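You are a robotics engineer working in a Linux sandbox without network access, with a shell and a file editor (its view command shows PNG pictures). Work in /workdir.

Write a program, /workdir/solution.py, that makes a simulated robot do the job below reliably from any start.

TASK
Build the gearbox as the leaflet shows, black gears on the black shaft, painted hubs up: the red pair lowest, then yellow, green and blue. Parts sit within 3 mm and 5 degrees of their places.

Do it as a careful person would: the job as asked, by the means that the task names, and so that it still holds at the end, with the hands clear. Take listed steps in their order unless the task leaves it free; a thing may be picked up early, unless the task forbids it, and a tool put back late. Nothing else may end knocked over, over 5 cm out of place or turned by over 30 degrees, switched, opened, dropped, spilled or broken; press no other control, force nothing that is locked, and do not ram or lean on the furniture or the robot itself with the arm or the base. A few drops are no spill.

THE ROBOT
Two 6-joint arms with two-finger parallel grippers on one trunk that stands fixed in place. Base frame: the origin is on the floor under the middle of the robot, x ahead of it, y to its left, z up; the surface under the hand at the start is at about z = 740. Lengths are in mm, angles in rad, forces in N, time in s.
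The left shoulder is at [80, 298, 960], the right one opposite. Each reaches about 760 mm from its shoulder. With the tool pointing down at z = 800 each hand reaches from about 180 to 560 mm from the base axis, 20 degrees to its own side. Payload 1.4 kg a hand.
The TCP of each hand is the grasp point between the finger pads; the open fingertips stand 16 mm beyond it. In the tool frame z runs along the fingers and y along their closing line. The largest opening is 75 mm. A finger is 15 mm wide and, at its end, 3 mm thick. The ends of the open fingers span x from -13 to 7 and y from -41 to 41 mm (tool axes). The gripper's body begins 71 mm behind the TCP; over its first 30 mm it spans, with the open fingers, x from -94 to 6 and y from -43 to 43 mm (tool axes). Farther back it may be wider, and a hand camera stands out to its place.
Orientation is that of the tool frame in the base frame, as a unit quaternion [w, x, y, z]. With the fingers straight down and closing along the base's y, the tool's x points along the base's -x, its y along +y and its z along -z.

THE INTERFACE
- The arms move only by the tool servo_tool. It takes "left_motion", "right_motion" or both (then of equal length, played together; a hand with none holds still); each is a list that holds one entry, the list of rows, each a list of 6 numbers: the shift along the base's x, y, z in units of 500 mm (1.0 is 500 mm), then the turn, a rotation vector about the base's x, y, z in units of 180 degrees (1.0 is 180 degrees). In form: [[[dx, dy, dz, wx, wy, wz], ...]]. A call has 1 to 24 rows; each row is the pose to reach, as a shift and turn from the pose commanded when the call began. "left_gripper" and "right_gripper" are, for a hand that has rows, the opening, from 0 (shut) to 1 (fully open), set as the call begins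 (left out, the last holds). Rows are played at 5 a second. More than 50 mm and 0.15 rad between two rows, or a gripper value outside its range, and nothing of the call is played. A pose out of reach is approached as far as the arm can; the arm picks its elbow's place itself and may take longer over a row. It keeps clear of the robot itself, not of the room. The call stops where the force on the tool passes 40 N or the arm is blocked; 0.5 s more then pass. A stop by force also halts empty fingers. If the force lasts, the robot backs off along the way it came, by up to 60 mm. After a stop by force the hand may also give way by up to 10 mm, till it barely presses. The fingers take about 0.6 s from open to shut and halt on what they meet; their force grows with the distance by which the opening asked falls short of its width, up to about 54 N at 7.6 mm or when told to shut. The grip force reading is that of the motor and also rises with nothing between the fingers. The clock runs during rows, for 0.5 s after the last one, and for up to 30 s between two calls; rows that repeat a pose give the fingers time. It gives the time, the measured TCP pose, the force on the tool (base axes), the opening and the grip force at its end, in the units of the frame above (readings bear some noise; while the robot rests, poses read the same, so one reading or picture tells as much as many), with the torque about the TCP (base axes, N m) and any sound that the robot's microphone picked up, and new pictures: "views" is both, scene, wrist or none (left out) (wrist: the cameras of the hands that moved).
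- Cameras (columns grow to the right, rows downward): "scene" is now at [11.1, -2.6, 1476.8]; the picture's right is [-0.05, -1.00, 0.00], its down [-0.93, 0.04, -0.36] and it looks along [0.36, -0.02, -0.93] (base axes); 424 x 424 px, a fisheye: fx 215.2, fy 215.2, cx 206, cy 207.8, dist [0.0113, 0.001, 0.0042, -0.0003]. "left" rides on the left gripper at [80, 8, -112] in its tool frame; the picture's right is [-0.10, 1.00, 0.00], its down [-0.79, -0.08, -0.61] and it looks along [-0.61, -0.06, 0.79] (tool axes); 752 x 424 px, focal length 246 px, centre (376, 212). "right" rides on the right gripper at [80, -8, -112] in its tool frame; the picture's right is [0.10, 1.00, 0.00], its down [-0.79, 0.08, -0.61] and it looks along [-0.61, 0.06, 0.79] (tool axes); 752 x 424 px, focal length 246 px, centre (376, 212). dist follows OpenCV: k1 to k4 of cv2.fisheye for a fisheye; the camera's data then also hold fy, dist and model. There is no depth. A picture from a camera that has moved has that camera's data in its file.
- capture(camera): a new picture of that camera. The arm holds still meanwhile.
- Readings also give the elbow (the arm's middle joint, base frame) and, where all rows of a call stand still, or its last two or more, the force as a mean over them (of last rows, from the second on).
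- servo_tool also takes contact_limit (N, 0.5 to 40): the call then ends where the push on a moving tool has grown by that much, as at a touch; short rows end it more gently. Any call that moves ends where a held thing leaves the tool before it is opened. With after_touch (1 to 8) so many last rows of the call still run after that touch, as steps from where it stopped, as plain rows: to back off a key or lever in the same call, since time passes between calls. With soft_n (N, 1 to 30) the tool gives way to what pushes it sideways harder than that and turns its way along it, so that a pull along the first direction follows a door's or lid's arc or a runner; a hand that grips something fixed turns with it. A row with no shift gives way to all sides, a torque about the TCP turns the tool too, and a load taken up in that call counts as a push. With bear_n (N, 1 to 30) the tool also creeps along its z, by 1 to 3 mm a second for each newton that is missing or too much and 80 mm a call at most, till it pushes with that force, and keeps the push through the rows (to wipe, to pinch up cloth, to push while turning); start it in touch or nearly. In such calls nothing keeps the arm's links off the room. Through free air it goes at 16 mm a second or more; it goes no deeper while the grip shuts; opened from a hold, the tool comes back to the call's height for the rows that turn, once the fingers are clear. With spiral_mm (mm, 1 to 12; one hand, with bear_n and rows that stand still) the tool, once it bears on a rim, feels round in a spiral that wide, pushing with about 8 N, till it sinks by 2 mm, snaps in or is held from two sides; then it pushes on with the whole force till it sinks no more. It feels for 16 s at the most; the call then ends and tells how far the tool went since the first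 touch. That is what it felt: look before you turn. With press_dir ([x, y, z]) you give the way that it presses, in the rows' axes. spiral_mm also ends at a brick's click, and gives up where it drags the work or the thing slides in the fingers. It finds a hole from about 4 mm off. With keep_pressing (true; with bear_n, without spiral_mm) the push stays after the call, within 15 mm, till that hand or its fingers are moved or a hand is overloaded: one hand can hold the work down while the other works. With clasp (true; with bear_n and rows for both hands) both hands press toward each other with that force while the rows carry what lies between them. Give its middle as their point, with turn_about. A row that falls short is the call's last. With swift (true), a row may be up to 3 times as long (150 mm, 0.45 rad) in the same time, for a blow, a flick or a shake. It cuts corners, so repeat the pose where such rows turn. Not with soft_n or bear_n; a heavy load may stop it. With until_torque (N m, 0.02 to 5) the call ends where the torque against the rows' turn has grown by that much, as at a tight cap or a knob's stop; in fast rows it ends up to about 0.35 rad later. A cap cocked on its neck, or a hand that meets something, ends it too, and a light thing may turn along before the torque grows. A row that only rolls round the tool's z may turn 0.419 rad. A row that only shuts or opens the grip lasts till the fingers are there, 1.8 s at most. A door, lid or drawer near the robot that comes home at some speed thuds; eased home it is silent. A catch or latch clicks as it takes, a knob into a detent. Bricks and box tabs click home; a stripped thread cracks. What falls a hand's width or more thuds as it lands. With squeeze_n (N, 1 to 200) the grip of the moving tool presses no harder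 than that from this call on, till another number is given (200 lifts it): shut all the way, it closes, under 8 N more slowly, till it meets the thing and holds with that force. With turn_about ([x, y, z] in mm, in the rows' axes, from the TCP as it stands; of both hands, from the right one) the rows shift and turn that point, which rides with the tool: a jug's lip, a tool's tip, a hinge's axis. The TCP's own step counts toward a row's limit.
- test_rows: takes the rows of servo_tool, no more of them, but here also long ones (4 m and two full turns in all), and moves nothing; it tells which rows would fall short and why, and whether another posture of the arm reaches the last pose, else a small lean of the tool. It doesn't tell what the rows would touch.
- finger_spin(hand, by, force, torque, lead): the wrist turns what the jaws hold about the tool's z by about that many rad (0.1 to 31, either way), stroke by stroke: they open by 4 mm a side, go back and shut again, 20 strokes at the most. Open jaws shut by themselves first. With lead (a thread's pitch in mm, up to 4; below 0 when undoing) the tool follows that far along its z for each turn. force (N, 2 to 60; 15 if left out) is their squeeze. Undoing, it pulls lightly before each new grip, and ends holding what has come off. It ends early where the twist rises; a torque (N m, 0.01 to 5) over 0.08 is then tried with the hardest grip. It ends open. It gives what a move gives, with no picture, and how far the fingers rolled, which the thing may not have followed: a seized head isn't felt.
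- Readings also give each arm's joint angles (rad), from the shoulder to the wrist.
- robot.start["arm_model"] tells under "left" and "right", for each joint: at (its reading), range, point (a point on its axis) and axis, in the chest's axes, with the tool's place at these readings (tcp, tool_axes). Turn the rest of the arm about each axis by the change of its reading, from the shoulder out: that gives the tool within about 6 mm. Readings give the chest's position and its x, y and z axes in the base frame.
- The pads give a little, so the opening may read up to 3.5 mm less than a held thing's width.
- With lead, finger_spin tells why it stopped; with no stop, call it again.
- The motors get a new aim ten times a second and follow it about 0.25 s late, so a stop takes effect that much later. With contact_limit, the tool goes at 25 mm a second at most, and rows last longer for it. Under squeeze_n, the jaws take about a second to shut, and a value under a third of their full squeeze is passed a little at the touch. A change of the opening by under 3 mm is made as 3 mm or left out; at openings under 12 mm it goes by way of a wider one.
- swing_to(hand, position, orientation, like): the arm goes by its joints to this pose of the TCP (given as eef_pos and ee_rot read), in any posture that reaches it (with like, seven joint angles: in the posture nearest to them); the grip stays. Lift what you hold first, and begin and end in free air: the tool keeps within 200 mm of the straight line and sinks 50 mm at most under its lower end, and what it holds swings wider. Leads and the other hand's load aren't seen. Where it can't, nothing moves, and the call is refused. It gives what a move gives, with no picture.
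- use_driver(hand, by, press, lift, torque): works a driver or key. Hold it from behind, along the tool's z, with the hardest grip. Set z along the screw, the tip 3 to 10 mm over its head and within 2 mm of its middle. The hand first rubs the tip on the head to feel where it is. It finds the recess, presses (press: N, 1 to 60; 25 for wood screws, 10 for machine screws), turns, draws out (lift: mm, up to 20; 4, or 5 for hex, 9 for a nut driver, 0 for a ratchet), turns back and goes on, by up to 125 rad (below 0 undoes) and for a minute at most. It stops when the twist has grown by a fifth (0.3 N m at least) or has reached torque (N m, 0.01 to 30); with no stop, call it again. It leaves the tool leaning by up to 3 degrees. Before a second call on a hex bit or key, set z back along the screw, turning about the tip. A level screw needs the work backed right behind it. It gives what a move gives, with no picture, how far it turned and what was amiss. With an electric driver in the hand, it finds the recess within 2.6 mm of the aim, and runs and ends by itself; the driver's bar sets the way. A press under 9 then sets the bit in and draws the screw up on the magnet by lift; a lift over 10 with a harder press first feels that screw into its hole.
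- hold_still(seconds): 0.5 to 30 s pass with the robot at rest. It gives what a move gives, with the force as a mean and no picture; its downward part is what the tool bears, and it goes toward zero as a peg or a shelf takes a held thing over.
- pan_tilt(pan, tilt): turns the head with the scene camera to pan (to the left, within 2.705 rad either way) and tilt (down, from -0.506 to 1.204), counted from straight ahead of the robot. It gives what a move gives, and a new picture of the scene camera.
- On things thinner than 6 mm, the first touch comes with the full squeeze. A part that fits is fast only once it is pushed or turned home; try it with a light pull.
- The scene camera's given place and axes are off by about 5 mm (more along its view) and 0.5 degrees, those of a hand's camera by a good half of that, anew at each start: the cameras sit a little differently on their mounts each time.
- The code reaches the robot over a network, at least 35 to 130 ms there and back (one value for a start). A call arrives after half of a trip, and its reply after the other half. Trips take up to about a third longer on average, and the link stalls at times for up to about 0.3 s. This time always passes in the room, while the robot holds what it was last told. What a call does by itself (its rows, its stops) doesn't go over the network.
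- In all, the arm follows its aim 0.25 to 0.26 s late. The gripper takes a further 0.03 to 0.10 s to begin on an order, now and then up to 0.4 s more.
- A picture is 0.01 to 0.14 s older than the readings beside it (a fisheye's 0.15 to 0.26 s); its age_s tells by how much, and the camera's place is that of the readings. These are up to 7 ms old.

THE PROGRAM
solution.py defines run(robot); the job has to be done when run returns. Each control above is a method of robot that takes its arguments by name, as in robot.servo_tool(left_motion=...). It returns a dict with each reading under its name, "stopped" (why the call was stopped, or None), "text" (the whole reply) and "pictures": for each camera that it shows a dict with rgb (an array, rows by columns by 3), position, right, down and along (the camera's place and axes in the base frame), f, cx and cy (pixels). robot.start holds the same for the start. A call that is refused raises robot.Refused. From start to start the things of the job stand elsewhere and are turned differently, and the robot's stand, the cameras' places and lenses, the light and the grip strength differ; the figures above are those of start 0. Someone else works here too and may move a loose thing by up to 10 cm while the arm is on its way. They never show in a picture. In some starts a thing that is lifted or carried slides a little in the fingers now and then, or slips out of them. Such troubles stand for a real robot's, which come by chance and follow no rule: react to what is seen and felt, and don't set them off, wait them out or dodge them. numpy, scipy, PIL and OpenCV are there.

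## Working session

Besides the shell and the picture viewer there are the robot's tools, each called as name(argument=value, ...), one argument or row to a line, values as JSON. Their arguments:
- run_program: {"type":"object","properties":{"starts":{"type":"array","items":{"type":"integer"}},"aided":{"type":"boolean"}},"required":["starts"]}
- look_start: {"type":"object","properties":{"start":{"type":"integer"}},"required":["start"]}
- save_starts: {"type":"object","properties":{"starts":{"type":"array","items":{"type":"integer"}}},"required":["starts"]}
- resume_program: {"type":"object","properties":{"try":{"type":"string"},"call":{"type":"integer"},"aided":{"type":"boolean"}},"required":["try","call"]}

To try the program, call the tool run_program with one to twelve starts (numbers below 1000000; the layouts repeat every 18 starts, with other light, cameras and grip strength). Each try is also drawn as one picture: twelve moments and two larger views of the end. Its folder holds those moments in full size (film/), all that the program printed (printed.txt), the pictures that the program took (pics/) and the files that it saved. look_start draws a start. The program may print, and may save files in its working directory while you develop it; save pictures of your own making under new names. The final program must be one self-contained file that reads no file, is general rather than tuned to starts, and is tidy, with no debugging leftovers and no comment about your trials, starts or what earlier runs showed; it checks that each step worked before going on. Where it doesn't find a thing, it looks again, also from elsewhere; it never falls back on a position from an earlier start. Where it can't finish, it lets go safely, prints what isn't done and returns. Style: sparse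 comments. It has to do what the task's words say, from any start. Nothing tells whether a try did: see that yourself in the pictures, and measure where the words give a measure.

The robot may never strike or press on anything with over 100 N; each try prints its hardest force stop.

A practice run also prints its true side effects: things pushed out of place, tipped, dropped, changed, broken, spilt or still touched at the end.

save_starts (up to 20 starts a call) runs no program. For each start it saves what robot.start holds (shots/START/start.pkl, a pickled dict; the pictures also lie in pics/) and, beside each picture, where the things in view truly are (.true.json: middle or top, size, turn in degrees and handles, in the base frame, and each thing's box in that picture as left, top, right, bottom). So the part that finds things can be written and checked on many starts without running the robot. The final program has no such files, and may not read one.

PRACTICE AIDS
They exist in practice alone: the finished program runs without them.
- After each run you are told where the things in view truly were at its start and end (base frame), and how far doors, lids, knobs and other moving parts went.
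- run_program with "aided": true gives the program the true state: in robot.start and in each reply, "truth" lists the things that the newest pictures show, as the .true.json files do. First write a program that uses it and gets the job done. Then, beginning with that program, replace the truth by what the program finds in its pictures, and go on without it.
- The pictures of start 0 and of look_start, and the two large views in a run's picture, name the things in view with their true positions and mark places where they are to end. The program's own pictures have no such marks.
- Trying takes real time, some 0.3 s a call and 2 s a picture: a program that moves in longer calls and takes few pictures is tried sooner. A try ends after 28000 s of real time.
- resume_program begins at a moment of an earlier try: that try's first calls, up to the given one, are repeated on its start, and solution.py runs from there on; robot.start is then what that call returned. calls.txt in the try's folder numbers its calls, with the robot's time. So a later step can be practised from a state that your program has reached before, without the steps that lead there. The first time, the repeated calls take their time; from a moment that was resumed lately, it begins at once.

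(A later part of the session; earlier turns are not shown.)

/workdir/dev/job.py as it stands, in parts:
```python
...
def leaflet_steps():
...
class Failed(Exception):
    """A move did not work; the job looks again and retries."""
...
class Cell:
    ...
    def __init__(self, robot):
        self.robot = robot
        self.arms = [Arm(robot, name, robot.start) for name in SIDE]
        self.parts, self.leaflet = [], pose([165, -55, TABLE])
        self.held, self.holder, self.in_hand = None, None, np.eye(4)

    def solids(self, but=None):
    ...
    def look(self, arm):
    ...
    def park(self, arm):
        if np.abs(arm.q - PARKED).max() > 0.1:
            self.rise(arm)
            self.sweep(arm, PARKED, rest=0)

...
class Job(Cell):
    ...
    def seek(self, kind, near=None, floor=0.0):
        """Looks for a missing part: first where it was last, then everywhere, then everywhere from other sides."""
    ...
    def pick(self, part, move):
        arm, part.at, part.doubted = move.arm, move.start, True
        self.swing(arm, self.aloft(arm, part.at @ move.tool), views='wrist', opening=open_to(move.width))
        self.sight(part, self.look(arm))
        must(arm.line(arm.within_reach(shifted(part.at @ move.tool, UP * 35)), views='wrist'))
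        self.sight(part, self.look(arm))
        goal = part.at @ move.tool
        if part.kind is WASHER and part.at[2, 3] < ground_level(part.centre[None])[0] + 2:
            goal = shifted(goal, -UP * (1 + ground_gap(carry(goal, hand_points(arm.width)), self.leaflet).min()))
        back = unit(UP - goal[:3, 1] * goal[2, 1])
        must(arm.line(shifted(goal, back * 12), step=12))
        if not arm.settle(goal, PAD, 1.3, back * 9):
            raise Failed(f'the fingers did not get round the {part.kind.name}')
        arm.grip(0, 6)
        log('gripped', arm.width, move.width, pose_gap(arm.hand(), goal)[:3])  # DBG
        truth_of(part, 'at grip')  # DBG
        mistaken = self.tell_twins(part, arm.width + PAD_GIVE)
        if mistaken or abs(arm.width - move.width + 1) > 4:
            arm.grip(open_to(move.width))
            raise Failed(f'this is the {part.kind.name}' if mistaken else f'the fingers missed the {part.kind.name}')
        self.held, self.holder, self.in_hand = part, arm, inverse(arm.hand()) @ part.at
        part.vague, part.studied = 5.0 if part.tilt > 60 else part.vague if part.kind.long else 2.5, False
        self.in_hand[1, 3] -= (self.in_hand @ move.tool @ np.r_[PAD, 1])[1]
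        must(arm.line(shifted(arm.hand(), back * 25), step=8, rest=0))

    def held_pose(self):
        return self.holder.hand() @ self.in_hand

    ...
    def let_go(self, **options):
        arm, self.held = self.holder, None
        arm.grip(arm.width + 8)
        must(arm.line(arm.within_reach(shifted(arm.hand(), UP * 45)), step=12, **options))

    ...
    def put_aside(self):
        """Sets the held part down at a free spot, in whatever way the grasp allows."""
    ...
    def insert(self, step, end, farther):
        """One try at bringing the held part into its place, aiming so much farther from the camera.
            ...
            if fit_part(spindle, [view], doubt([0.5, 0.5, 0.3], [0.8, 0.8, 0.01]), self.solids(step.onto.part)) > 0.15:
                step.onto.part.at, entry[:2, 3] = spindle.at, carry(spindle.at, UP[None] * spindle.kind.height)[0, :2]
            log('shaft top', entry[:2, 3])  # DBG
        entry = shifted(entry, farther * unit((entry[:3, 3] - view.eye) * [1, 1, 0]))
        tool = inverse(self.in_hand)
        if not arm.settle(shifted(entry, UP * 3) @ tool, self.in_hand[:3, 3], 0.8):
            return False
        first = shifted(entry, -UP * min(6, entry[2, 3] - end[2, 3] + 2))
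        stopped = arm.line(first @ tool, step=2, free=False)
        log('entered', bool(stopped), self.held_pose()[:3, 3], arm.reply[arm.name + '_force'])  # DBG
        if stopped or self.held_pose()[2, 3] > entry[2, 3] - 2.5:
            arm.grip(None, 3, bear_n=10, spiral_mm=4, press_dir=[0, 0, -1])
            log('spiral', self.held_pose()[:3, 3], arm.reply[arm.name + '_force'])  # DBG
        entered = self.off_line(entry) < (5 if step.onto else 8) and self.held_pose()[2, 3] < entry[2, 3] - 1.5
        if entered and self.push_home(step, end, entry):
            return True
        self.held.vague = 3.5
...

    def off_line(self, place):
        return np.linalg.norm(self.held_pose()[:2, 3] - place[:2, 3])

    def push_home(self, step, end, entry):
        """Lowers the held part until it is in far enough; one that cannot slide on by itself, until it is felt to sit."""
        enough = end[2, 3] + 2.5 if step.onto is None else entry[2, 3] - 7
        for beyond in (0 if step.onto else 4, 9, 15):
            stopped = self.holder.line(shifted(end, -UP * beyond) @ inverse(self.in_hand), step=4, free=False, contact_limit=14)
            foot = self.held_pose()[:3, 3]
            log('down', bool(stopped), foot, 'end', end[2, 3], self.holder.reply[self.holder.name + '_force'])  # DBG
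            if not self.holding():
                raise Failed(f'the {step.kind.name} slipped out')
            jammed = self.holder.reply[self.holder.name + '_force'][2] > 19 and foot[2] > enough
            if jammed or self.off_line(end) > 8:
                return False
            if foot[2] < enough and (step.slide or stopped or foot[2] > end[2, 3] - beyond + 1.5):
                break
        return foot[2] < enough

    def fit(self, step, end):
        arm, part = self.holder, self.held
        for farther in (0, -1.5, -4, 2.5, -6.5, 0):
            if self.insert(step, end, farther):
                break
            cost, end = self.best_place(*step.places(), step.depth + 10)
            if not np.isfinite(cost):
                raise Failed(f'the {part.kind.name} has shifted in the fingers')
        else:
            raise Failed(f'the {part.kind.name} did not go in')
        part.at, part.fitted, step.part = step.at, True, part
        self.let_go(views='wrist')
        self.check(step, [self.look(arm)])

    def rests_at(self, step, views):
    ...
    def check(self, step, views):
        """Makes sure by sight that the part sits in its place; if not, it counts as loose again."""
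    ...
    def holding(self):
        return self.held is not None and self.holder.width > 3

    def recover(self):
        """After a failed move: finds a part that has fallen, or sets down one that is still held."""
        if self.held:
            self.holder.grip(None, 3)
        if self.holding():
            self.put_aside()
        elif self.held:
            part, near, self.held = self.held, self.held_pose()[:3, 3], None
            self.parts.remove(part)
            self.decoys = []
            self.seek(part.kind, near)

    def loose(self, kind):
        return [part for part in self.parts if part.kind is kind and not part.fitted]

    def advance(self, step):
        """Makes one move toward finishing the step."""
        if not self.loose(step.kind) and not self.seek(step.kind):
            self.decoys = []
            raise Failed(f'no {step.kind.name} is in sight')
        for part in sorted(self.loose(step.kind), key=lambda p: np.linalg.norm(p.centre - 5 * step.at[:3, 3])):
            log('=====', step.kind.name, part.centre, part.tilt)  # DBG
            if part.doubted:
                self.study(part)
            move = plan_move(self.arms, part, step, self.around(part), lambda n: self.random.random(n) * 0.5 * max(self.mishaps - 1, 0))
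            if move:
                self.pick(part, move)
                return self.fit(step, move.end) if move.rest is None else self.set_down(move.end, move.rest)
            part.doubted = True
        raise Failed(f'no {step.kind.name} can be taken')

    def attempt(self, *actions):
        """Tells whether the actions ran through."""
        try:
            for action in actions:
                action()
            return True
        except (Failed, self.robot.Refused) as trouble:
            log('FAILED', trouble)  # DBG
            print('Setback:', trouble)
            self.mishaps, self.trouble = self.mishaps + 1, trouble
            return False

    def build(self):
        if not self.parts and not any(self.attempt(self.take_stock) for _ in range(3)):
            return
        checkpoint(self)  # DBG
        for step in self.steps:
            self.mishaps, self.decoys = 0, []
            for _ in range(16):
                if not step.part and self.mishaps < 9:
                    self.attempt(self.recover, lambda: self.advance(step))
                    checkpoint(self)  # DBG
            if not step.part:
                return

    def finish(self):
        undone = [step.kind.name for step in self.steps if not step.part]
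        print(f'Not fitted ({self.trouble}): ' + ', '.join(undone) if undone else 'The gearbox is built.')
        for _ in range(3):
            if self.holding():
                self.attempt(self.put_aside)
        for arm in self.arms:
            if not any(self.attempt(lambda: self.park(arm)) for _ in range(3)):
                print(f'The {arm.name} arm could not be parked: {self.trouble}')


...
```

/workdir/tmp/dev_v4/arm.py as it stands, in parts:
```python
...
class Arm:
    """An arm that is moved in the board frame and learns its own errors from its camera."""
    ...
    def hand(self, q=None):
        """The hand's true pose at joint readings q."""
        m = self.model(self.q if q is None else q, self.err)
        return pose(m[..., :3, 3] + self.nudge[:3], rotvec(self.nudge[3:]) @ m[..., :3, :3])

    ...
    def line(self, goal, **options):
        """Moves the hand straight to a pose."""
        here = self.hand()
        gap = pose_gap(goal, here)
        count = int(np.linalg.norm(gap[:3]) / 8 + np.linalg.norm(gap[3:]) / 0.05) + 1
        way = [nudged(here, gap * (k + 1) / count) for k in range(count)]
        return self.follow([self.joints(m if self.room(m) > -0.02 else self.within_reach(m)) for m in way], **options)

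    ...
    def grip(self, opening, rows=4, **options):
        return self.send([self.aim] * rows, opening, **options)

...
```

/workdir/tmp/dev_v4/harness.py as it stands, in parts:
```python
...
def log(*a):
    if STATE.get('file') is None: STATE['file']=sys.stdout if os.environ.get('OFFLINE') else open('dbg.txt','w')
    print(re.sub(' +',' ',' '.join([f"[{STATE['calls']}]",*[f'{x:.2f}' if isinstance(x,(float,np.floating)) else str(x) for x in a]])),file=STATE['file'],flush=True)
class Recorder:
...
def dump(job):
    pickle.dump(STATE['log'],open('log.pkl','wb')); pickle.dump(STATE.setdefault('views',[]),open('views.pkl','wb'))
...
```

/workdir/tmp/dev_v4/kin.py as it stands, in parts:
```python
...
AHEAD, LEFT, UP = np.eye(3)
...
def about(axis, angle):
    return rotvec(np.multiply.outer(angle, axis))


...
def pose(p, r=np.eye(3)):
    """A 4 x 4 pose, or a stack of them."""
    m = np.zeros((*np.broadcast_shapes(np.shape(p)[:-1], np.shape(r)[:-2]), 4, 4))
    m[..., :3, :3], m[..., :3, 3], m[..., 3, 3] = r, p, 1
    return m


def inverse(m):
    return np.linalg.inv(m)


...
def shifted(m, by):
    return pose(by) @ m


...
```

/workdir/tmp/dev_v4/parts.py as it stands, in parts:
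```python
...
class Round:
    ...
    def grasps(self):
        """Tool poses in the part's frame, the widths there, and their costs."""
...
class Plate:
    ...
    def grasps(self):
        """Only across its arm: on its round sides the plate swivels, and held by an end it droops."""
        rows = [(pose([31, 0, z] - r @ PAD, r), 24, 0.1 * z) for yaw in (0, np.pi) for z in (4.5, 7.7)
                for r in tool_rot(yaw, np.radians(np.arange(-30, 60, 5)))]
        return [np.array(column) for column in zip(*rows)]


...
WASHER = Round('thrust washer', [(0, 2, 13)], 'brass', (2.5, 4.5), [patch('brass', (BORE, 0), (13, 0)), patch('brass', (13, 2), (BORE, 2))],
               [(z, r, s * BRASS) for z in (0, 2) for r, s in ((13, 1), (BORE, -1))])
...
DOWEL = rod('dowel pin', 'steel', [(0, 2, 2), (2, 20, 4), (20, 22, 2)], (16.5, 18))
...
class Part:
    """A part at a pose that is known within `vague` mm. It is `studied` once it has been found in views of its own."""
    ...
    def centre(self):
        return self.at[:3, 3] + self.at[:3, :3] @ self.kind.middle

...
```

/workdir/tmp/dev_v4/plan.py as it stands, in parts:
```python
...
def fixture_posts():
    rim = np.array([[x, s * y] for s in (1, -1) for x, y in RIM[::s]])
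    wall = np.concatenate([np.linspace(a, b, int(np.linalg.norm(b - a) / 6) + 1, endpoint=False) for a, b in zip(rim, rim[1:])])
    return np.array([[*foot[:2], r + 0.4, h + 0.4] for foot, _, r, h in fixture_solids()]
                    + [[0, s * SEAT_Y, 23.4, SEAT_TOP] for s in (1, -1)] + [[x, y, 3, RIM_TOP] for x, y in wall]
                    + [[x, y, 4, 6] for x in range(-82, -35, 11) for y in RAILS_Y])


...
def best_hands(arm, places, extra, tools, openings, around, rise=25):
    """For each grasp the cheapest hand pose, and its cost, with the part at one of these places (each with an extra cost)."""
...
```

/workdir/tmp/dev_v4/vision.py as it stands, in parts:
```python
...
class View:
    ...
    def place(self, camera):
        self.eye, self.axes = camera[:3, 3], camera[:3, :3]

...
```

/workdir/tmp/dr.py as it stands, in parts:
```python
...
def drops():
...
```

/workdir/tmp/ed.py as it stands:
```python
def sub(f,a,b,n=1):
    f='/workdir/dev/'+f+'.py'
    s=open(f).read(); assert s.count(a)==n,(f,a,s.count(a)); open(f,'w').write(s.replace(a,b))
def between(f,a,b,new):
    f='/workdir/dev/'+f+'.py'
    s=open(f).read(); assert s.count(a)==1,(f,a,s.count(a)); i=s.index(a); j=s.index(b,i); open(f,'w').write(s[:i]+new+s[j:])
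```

View /workdir/tmp/a.png

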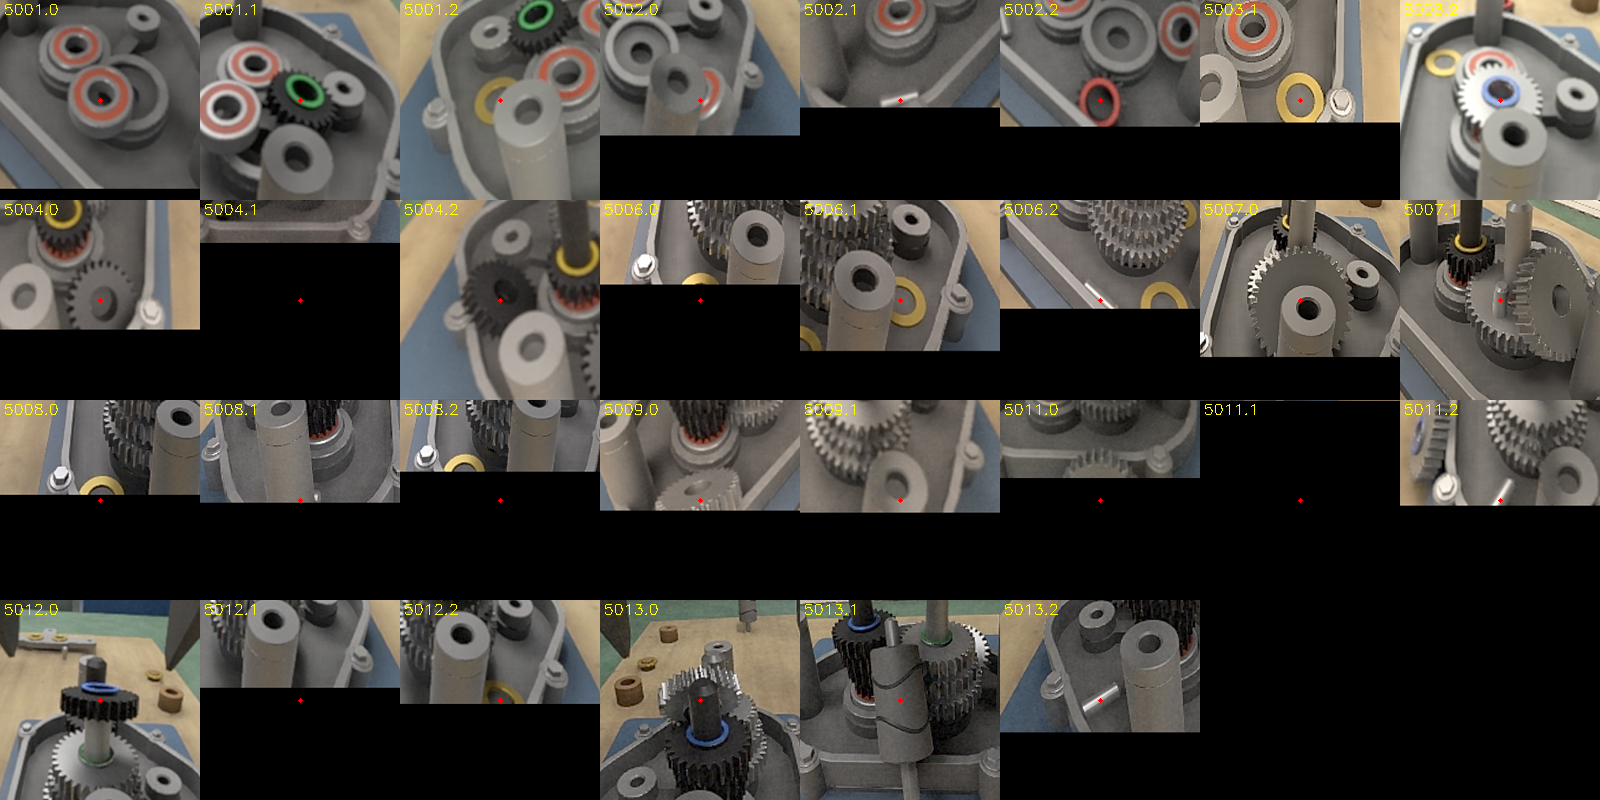

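```bash
cd /workdir/tmp; cat > feas.py <<'E'
from dr import *
import builtins; builtins.log=lambda *a:None
import plan as P
steps=leaflet_steps()
for d in drops():
    c=d['centre']; k=d['kind']
    if c is None or abs(c[1])>90 or not -55<c[0]<85: continue
    arms=[]
    for a in d['arms']:
        x=Arm.__new__(Arm); x.__dict__.update(a); arms.append(x)
    known=[p for p in d['known'] if np.linalg.norm(p.centre[:2])<80]
    if k in (WASHER,DOWEL):
        known=[Part(s.kind,s.at) for s in steps[:12 if k is WASHER else 15]]
    posts=np.concatenate([fixture_posts(),*[p.posts() for p in known]])
    tools,widths,own=k.grasps(); res=[]
    for h in np.radians(np.arange(0,360,45)):
        turn=about(UP,h)@about(LEFT,np.radians(d['tilt'])); at=pose(c-turn@k.middle,turn)
        best=min(best_hands(a,at@k.spins,0.,tools,widths+7,(posts,d['leaflet']))[0].min() for a in arms)
        res.append(round(best,1))
        if d['tilt'] in(0,180): break
    print(d['name'],k.name,c.round(),d['tilt'],*res,flush=True)
E
OFFLINE=1 timeout 550 python3 feas.py
```

```text
5001.0 ball bearing [-19. -15.  36.] 0 0.0
5001.1 black gear with the green hub [22. -9. 36.] 14 0.1 0.3 0.2 0.1 0.1 0.1 0.1 0.1
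5001.2 thrust washer [37. 28. 14.] 0 inf
5002.0 ball bearing [ 26. -55.  28.] 42 5.0 5.0 5.2 inf inf inf inf inf
5002.1 dowel pin [-35.  48.  18.] 90 inf inf inf inf inf inf inf inf
5002.2 black gear with the red hub [-36. -31.  24.] 26 inf 1.4 3.1 1.9 2.5 inf inf inf
5003.1 thrust washer [-32.  46.  14.] 180 inf
5003.2 silver gear with the blue hub [  3. -12.  40.] 0 0.0
5004.0 black gear with the green hub [-26.  47.  26.] 147 inf inf inf inf inf inf inf inf
5004.2 black gear with the blue hub [42. 35. 28.] 140 inf inf inf inf inf inf inf inf
5006.0 thrust washer [-22. -58.  14.] 0 inf
5006.1 thrust washer [ 35. -36.  14.] 180 inf
5006.2 dowel pin [-43. -29.  18.] 90 inf inf inf inf inf inf inf inf
5007.0 silver gear with the yellow hub [  1. -43.  56.] 128 inf 5.8 0.2 5.6 inf 0.4 0.2 0.6
5007.1 dowel pin [-18. -22.  56.] 0 inf
5008.0 thrust washer [-31. -48.  14.] 0 inf
5008.1 dowel pin [ 2. 59. 18.] 90 inf inf inf inf inf inf inf inf
5008.2 dowel pin [-11. -65.  18.] 90 inf inf inf inf inf inf inf inf
5009.0 silver gear with the blue hub [-34.  49.  34.] 137 inf inf inf inf 4.2 inf inf inf
5009.1 thrust washer [ 17. -56.  14.] 0 inf
5011.2 dowel pin [-25. -54.  18.] 90 inf inf inf inf inf inf inf inf
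5012.0 black gear with the blue hub [ -1. -20. 106.] 18 0.1 0.1 0.1 0.1 0.1 0.1 0.1 0.1
5012.1 dowel pin [ 23. -61.  18.] 90 inf inf inf inf inf inf inf inf
5012.2 thrust washer [ 29. -53.  18.] 20 inf inf inf inf inf inf inf inf
5013.0 silver gear with the blue hub [ 6.  2. 90.] 118 inf inf 0.2 1.9 3.0 0.8 0.2 0.4
5013.1 shift drum [-38.  -2.  60.] 40 0.2 0.2 0.4 0.0 0.1 0.0 0.1 0.4
5013.2 dowel pin [37. 45. 18.] 90 inf inf inf inf inf inf inf inf
```

```bash
cd /workdir/tmp; cat inject.py; cat driver.py; cat ../dev/arm.py | sed -n 1,140p; cat lg.sh
```

```text
import sys,traceback,os,glob
os.environ['OPENBLAS_NUM_THREADS']='1'
sys.path.insert(0,'/workdir/dev')
from harness import *
from job import *
cv2.setNumThreads(1)
class Test(Job):
    def fit(s,step,end):
        if step in s.todo:
            s.todo.remove(step); arm=s.holder; r=s.rnd.random(3)
            if r[0]<.65:
                up=s.aloft(arm,arm.hand())[2,3]-arm.hand()[2,3]; arm.line(arm.within_reach(shifted(arm.hand(),UP*up*r[1])),rest=0)
            else:
                s.rise(arm); goal=s.aloft(arm,shifted(end,UP*(step.depth+30))@inverse(s.in_hand)); s.sweep(arm,arm.q+(arm.joints(goal)-arm.q)*r[1]*.5,rest=0)
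            log('INJECT drop at',s.held_pose()[:3,3]); arm.grip(arm.width+4,3); arm.grip(0,4)
            raise Failed('injected drop')
        return Job.fit(s,step,end)
def run(robot):
    job=Test(Recorder(robot)); every=job.steps; job.rnd=np.random.default_rng(int(abs(robot.start['left_eef_pos'][1])*10))
    for w,g in zip(every[12:14],every[4:6]): w.at,w.depth,w.slide=g.at,g.depth,g.slide
    some=[every[k] for k in (0,1,2,3,12,13,15,16)]; job.todo=some[4:]+[some[2+int(job.rnd.random()*2)]]
    class Few(list):
        def __iter__(s): return iter(every if sys._getframe(1).f_code.co_name not in('build','finish') else some)
    job.steps=Few(every)
    try:
        if robot.start['clock']>1:
            f,*n=open('/workdir/tmp/resume.txt').read().split(); restore(job,f); job.todo=[]
        job.build(); job.finish()
    except Exception: traceback.print_exc(file=sys.stdout); log(traceback.format_exc())
    dump(job)
import sys,traceback,os,glob
os.environ['OPENBLAS_NUM_THREADS']='1'
sys.path.insert(0,'/workdir/dev')
from harness import *
from job import *
cv2.setNumThreads(1)
def run(robot):
    job=Job(Recorder(robot))
    try:
        if robot.start['clock']>1:
            f,*n=open('/workdir/tmp/resume.txt').read().split(); restore(job,f)
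            if n:
                k=sum(bool(s.part) for s in job.steps); miss=job.missing; every=job.steps
                class Few(list):
                    def __iter__(s): return iter(every if sys._getframe(1).f_code.co_name!='build' else every[:k+int(n[0])])
                job.steps=Few(every)
        job.build(); job.finish()
    except Exception: traceback.print_exc(file=sys.stdout); log(traceback.format_exc())
    dump(job)
import numpy as np
from kin import *
from vision import *
from harness import STATE  # DBG

# Unknowns of an arm: joint offsets, sag of joints 2 to 4, pose of the arm's foot, pose of the hand on the wrist.
ERROR_SPREAD = np.r_[np.radians([0.8, 0.8, 0.8, 2.5, 2, 2]), np.radians([0.12, 0.15, 0.5]), 12, 12, 8, np.radians([0.6, 0.6, 1.5]),
                     2, 2, 2, np.radians([1, 1, 1])]
PLAY = np.diag(np.r_[0.5, 0.5, 0.5, np.radians([0.12] * 3)] ** 2)
BACKLASH = np.radians([0.06, 0.06, 0, 0.02, 0.1, 0.04])
DEAD_BAND = np.radians([0.03, 0.18, 0.25, 0.55, 0.42, 0.4]) + BACKLASH
FULL_OPENING, PAD_GIVE = 75.0, 1.4


def read_pose(reply, name):
    return pose(reply[name + '_eef_pos'], Rot.from_quat(np.roll(reply[name + '_ee_rot'], -1)).as_matrix())


def sag(q, give):
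    """How far gravity bends the joints that carry the arm."""
    fore = q[..., 1] + q[..., 2] - np.pi / 2
    lean = fore + q[..., 3] - np.pi / 2
    wrist = 178 * np.cos(lean) - (999 + 459 * np.sin(q[..., 4])) * np.sin(lean)
    elbow = wrist + 18 * (245 * np.cos(fore) + 60 * np.sin(fore))
    shoulder = elbow + 28.5 * 264 * np.sin(q[..., 1])
    load = np.stack([shoulder, elbow, wrist], -1) / 1000 - [6, 4, 0.3]
    return (load * give) @ np.eye(6)[1:4]


class Arm:
    """An arm that is moved in the board frame and learns its own errors from its camera."""

    def __init__(self, robot, name, reply):
        self.robot, self.name, self.side = robot, name, SIDE[name]
        self.board = np.eye(4)
        self.err, self.cov = np.zeros(len(ERROR_SPREAD)), np.diag(ERROR_SPREAD ** 2)
        self.nudge, self.q = np.zeros(6), np.delete(reply[name + '_joint angles'], 2)
        self.read(reply)
        self.aim, self.drift, self.sure, self.adrift = self.q.copy(), np.zeros(6), 0.0, False
        self.mount = inverse(read_pose(reply, name)) @ camera_pose(reply['pictures'][name])

    def read(self, reply):
        """Takes the joint angles from all readings together, as each is rounded."""
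        self.reply = reply
        q = np.delete(reply[self.name + '_joint angles'], 2)
        here = chain(self.side, q)
        jac = np.array([pose_gap(m, here) for m in chain(self.side, q + 1e-5 * np.eye(6))]).T / 1e-5
        weight = 1 / np.r_[[0.1] * 3, [0.0008] * 3, [0.001] * 6]
        gap = np.r_[pose_gap(read_pose(reply, self.name), here), np.zeros(6)]
        q += np.linalg.lstsq(np.r_[jac, np.eye(6)] * weight[:, None], gap * weight, rcond=None)[0]
        self.q = np.clip(self.q, q - BACKLASH, q + BACKLASH)
        self.width = reply[self.name + '_gripper_width']

    def frames(self, err):
        pivot = np.array([450, 150 * self.side, 800])
        foot = pose(pivot + err[9:12], rotvec(err[12:15])) @ pose(-pivot)
        return inverse(self.board) @ foot, pose(err[15:18], rotvec(err[18:21]))

    def model(self, q, err):
        foot, wrist = self.frames(err)
        return foot @ chain(self.side, q + err[:6] + sag(q, err[6:9])) @ wrist

    def hand(self, q=None):
        """The hand's true pose at joint readings q."""
        m = self.model(self.q if q is None else q, self.err)
        return pose(m[..., :3, 3] + self.nudge[:3], rotvec(self.nudge[3:]) @ m[..., :3, :3])

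    def joints(self, m):
        """The joint readings at which the hand truly has these poses."""
        foot, wrist = self.frames(self.err)
        m = pose(m[..., :3, 3] - self.nudge[:3], rotvec(-self.nudge[3:]) @ m[..., :3, :3])
        q = joints_for(self.side, inverse(foot) @ m @ inverse(wrist)) - self.err[:6]
        return q - sag(q - sag(q, self.err[6:9]), self.err[6:9])

    def room(self, m):
        """How far the arm is from its limits: as the motors read it, as its links truly stand, and from the trunk."""
        foot, wrist = self.frames(self.err)
        stretch = 190 * (self.err[3] + 1.5 * self.err[2]) * AHEAD
        tool = inverse(foot) @ m @ inverse(wrist)
        return np.min([joint_room(self.joints(m)), joint_room(joints_for(self.side, shifted(tool, stretch))), trunk_room(tool)], 0)

    def within_reach(self, m):
        """The pose, moved toward or away from the shoulder as far as the arm needs."""
        inward = unit((carry(inverse(self.board), np.array([[60, 300 * self.side, 0]]))[0] - m[:3, 3]) * [1, 1, 0])
        tries = shifted(m, np.array(sorted(range(-40, 200, 2), key=abs))[:, None] * inward)
        return tries[np.argmax(np.minimum(self.room(tries), 0.04))]

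    def send(self, aims, opening=None, **options):
        start, lead = chain(self.side, self.aim), np.clip(self.aim - self.q - self.drift, -DEAD_BAND, DEAD_BAND)
        rows = [(pose_gap(m, start) / np.repeat([500, np.pi], 3)).tolist() for m in chain(self.side, np.array(aims))]
        if opening is not None:
            options[self.name + '_gripper'] = float(np.clip(opening / FULL_OPENING, 0, 1))
        self.read(self.robot.servo_tool(**{self.name + '_motion': [rows]}, **options))
        stopped = self.reply['stopped'] or ('out of reach' in self.reply['text'] and 'out of reach')
        self.aim = np.array(aims[-1])
        if stopped or 'bear_n' in options:
            self.aim, self.adrift = self.q + self.drift + lead, True
        return stopped

    def anchor(self):
        """Sets the commanded pose anew where a stop or a search has left it unknown. For free air only."""
        if self.adrift:
            m = chain(self.side, self.aim)
            try:
                self.read(self.robot.swing_to(hand=self.name, position=m[:3, 3].tolist(), like=np.insert(self.aim, 2, 0).tolist(),
                                              orientation=np.roll(Rot.from_matrix(m[:3, :3]).as_quat(), 1).tolist()))
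                self.adrift = False
            except self.robot.Refused:
                self.sure = 0.0

    def follow(self, path, step=30.0, rest=2, opening=None, views='none', free=True, **options):
        """Moves along a path of joint readings in even rows, leading each joint by its friction."""
        path = np.array([self.q, *path])
        poses = chain(self.side, path)
        gaps = np.array([pose_gap(a, b) for a, b in zip(poses[1:], poses)])
        length = np.r_[0, np.cumsum(np.maximum(np.linalg.norm(gaps[:, :3], axis=1), 280 * np.linalg.norm(gaps[:, 3:], axis=1)) + 1e-6)]
        count = int(length[-1] / step) + 1
        shares = np.arange(1, count + 1) / count if count < 4 else np.r_[0.4, 1.1 + np.arange(count - 1), count - 0.3, count] / count
        rows = np.array([np.interp(np.minimum(shares, 1) * length[-1], length, column) for column in path.T]).T
        lead, lag, aims = np.clip(self.aim - self.q - self.drift, -DEAD_BAND, DEAD_BAND), self.q.copy(), []
        for q in np.clip(rows, Q_LOW + 0.02 - self.drift, Q_HIGH - 0.02 - self.drift):
            moves = np.abs(q - lag) > 0.25 * DEAD_BAND
            lead, lag = np.where(moves, np.sign(q - lag) * DEAD_BAND, lead), np.where(moves, q, lag)
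            aims.append(lag + lead + self.drift)
        aims += aims[-1:] * rest
        for chunk in np.array_split(np.array(aims), (len(aims) + 21) // 22, axis=0):
            last = np.array_equal(chunk[-1], aims[-1])
            stopped = self.send(chunk, opening, views=views if last else 'none', **options)
            opening = None
            if stopped:
                return stopped
        if free:
            self.drift = np.clip(self.drift + (1 - self.sure) * (lag - self.q), -0.08, 0.08)
            self.sure = min(self.sure + 0.35, 0.7)
        return None

    def line(self, goal, **options):
        """Moves the hand straight to a pose."""
        here = self.hand()
        gap = pose_gap(goal, here)
#!/bin/bash
# lg.sh run from to
awk -F'[][]' -v a=$2 -v b=$3 '$2>=a && $2<=b' runs/$1/dbg.txt | grep -v "settle\|checkpoint" | sed 's/ gear with the//; s/\[ /[/g; s/ \]/]/g' | cut -c1-${4:-140}
```

```bash
cd /workdir/tmp; cp -r ../dev dev_v5a; cat > e1.py <<'E'
from ed import *
sub('job',"self.held, self.holder, self.in_hand = None, None, np.eye(4)\n","self.held, self.holder, self.in_hand, self.empty_width = None, None, np.eye(4), 3\n")
sub('job',"""        self.held, self.holder, self.in_hand = part, arm, inverse(arm.hand()) @ part.at
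""","""        self.held, self.holder, self.in_hand = part, arm, inverse(arm.hand()) @ part.at
        # Fingers that lose a disc may shut on the shaft that it was going onto.
        self.empty_width = 17 if move.width >= 25 and not part.kind.tall else 3
""")
sub('job',"stopped = arm.line(first @ tool, step=2, free=False)","stopped = self.lower(first, step=2)")
sub('job',"""    def off_line(self, place):""","""    def lower(self, place, **options):
        \"\"\"Moves the held part to a place on the way to which it may meet something; tells whether it did.\"\"\"
        stopped = self.holder.line(place @ inverse(self.in_hand), free=False, **options)
        if not self.holding():
            raise Failed(f'the {self.held.kind.name} slipped out')
        return stopped

    def off_line(self, place):""")
sub('job',"stopped = self.holder.line(shifted(end, -UP * beyond) @ inverse(self.in_hand), step=4, free=False, contact_limit=14)","stopped = self.lower(shifted(end, -UP * beyond), step=4, contact_limit=14)")
sub('job',"""            if not self.holding():
                raise Failed(f'the {step.kind.name} slipped out')
            jammed""","""            jammed""")
sub('job',"""    def fit(self, step, end):
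        arm, part = self.holder, self.held
        for""","""    def fit(self, step, end):
        for""")
sub('job',"""            if self.insert(step, end, farther):
                break
""","""            if self.insert(step, end, farther):
                return self.release(step)
""")
sub('job',"""                raise Failed(f'the {part.kind.name} has shifted in the fingers')
        else:
            raise Failed(f'the {part.kind.name} did not go in')
        part.at, part.fitted, step.part = step.at, True, part
        self.let_go(views='wrist')
        self.check(step, [self.look(arm)])
""","""                raise Failed(f'the {step.kind.name} has shifted in the fingers')
        raise Failed(f'the {step.kind.name} did not go in')

    def release(self, step):
        self.held.at, self.held.fitted, step.part = step.at, True, self.held
        self.let_go(views='wrist')
        self.check(step, [self.look(self.holder)])
""")
sub('job',"self.holder.width > 3","self.holder.width > self.empty_width")
between('job',"    def recover(self):","    def loose(self, kind):",'''    def recover(self, step):
        """After a failed move: sets down a part that is still held, or finds one that has fallen, perhaps into its own place."""
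        self.holder.grip(None, 3)
        if self.holding():
            self.put_aside()
        elif self.off_line(step.at) < 15:
            self.release(step)
        else:
            part, near, self.held = self.held, self.held_pose()[:3, 3], None
            self.parts.remove(part)
            self.decoys = []
            self.seek(part.kind, near)

''')
sub('job','''        """Makes one move toward finishing the step."""
''','''        """Makes one move toward finishing the step."""
        if self.held:
            return self.recover(step)
''')
sub('job','''    def attempt(self, *actions):
        """Tells whether the actions ran through."""
        try:
            for action in actions:
                action()
''','''    def attempt(self, action, *arguments):
        """Tells whether the action ran through."""
        try:
            action(*arguments)
''')
sub('job',"""            for _ in range(16):
                if not step.part and self.mishaps < 9:
                    self.attempt(self.recover, lambda: self.advance(step))""","""            for _ in range(24):
                if not step.part and self.mishaps < 9:
                    self.attempt(self.advance, step)""")
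sub('job',"self.attempt(lambda: self.park(arm))","self.attempt(self.park, arm)")
E
python3 e1.py; diff dev_v5a/job.py ../dev/job.py | head -150; sed -n 140,201p ../dev/arm.py
```

```text
64c64
<         self.held, self.holder, self.in_hand = None, None, np.eye(4)
---
>         self.held, self.holder, self.in_hand, self.empty_width = None, None, np.eye(4), 3
286a287,288
>         # Fingers that lose a disc may shut on the shaft that it was going onto.
>         self.empty_width = 17 if move.width >= 25 and not part.kind.tall else 3
391c393
<         stopped = arm.line(first @ tool, step=2, free=False)
---
>         stopped = self.lower(first, step=2)
402a405,411
>     def lower(self, place, **options):
>         """Moves the held part to a place on the way to which it may meet something; tells whether it did."""
>         stopped = self.holder.line(place @ inverse(self.in_hand), free=False, **options)
>         if not self.holding():
>             raise Failed(f'the {self.held.kind.name} slipped out')
>         return stopped
> 
410c419
<             stopped = self.holder.line(shifted(end, -UP * beyond) @ inverse(self.in_hand), step=4, free=False, contact_limit=14)
---
>             stopped = self.lower(shifted(end, -UP * beyond), step=4, contact_limit=14)
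413,414d421
<             if not self.holding():
<                 raise Failed(f'the {step.kind.name} slipped out')
423d429
<         arm, part = self.holder, self.held
426c432
<                 break
---
>                 return self.release(step)
429,432c435,439
<                 raise Failed(f'the {part.kind.name} has shifted in the fingers')
<         else:
<             raise Failed(f'the {part.kind.name} did not go in')
<         part.at, part.fitted, step.part = step.at, True, part
---
>                 raise Failed(f'the {step.kind.name} has shifted in the fingers')
>         raise Failed(f'the {step.kind.name} did not go in')
> 
>     def release(self, step):
>         self.held.at, self.held.fitted, step.part = step.at, True, self.held
434c441
<         self.check(step, [self.look(arm)])
---
>         self.check(step, [self.look(self.holder)])
471c478
<         return self.held is not None and self.holder.width > 3
---
>         return self.held is not None and self.holder.width > self.empty_width
473,476c480,482
<     def recover(self):
<         """After a failed move: finds a part that has fallen, or sets down one that is still held."""
<         if self.held:
<             self.holder.grip(None, 3)
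---
>     def recover(self, step):
>         """After a failed move: sets down a part that is still held, or finds one that has fallen, perhaps into its own place."""
>         self.holder.grip(None, 3)
479c485,487
<         elif self.held:
---
>         elif self.off_line(step.at) < 15:
>             self.release(step)
>         else:
489a498,499
>         if self.held:
>             return self.recover(step)
504,505c514,515
<     def attempt(self, *actions):
<         """Tells whether the actions ran through."""
---
>     def attempt(self, action, *arguments):
>         """Tells whether the action ran through."""
507,508c517
<             for action in actions:
<                 action()
---
>             action(*arguments)
522c531
<             for _ in range(16):
---
>             for _ in range(24):
524c533
<                     self.attempt(self.recover, lambda: self.advance(step))
---
>                     self.attempt(self.advance, step)
536c545
<             if not any(self.attempt(lambda: self.park(arm)) for _ in range(3)):
---
>             if not any(self.attempt(self.park, arm) for _ in range(3)):
        gap = pose_gap(goal, here)
        count = int(np.linalg.norm(gap[:3]) / 8 + np.linalg.norm(gap[3:]) / 0.05) + 1
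        way = [nudged(here, gap * (k + 1) / count) for k in range(count)]
        return self.follow([self.joints(m if self.room(m) > -0.02 else self.within_reach(m)) for m in way], **options)

    def settle(self, goal, point, tolerance, back=UP * 9, tries=4):
        """Brings a point of the hand to its goal, and tells whether the way was free.

        Joints stick on small moves, so after a miss it backs off and comes again.
        """
        point, high = np.array([point], float), 0
        for k in range(tries):
            if k:
                self.line(shifted(goal, back), rest=0, free=False)
            drift = self.drift.copy()
            stopped = self.line(goal, step=4)
            miss = (carry(goal, point) - carry(self.hand(), point))[0]
            log('   settle', miss)  # DBG
            high = high + 1 if miss[2] < -4 else 0
            if stopped or high > 2 or (high > 1 and miss[2] < -6):
                self.drift = drift
                return False
            if np.linalg.norm(miss * [1, 1, 0.5]) < tolerance * (1 + 0.15 * k):
                break
        return True

    def grip(self, opening, rows=4, **options):
        return self.send([self.aim] * rows, opening, **options)

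    def fit_mount(self, shots):
        """Finds the camera's true place on the hand from the outlines of the open fingers."""
        views = [(View(pic, self.mount), finger_edges(width)) for pic, width in shots]

        def state(x):
            for view, _ in views:
                view.place(nudged(self.mount, x))
            return [(view, e, lambda e=e: np.ones(len(e), bool)) for view, e in views]

        x, _, share = fit_edges(state, np.zeros(6), np.diag(1 / np.r_[3, 2, 3.5, [0.004] * 3] ** 2), (14, 10, 6, 4, 2, 1.5))
        if share > 0.4:
            self.mount = nudged(self.mount, x)

    def make_view(self, pic, solids):
        """Places a picture in the board frame, and learns from it how the arm errs."""
        guess = self.model(self.q, self.err) @ self.mount
        view = View(pic, self.mount)
        view.blind = view.outline(hand_hulls(self.width), 2)
        view.place(guess)
        jac = np.array([pose_gap(self.model(self.q, self.err + 0.01 * d) @ self.mount, guess) / 0.01 / d.sum()
                        for d in np.diag(ERROR_SPREAD)]).T
        cov = jac @ self.cov @ jac.T + PLAY
        view.surprise, info, view.share = locate_camera(view, cov, solids)
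        if view.share > 0.45:
            gain = self.cov @ jac.T @ np.linalg.inv(cov)
            self.err = self.err + gain @ view.surprise
            self.cov = self.cov - gain @ (cov - np.linalg.inv(np.linalg.inv(cov) + info)) @ gain.T
        else:
            view.place(guess)
        view.call, view.arm, view.width = STATE['calls'], self.name, self.width  # DBG
        view.hand = pose(view.eye, view.axes) @ inverse(self.mount)
        self.nudge = pose_gap(view.hand, self.model(self.q, self.err))
        return view
```

```bash
cd /workdir/tmp; cat > inject2.py <<'E'
import sys,traceback,os,glob
os.environ['OPENBLAS_NUM_THREADS']='1'
sys.path.insert(0,'/workdir/dev')
from harness import *
from job import *
cv2.setNumThreads(1)
class Test(Job):
    mode=None
    def drop(s):
        log('INJECT',s.mode,s.held.kind.name,s.held_pose()[:3,3]); print('INJECT',s.mode,s.held.kind.name); s.mode=None; arm=s.holder; arm.grip(arm.width+5,4); arm.grip(0,5); log('width then',arm.width)
    def fit(s,step,end):
        s.mode=s.todo.pop(s.steps.index(step),None)
        return Job.fit(s,step,end)
    def lower(s,place,**o):
        if s.mode=='b' or s.mode=='c' and 'contact_limit' in o: s.drop(); s.holder.line(shifted(s.holder.hand(),UP*.1),free=False); return Job.lower(s,s.held_pose(),**o)
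        return Job.lower(s,place,**o)
    def measure_held(s,view):
        r=Job.measure_held(s,view)
        if s.mode=='a': s.drop(); raise Failed('injected')
        return r
def run(robot):
    job=Test(Recorder(robot)); rnd=np.random.default_rng(int(abs(robot.start['left_eef_pos'][1])*10))
    ks=sorted(rnd.choice(18,6,replace=False)); job.todo={int(k):m for k,m in zip(ks,'ccbbba')}
    try: job.build(); job.finish()
    except Exception: traceback.print_exc(file=sys.stdout); log(traceback.format_exc())
    dump(job)
E
cp inject2.py ../solution.py
```

```text
(no output)
```

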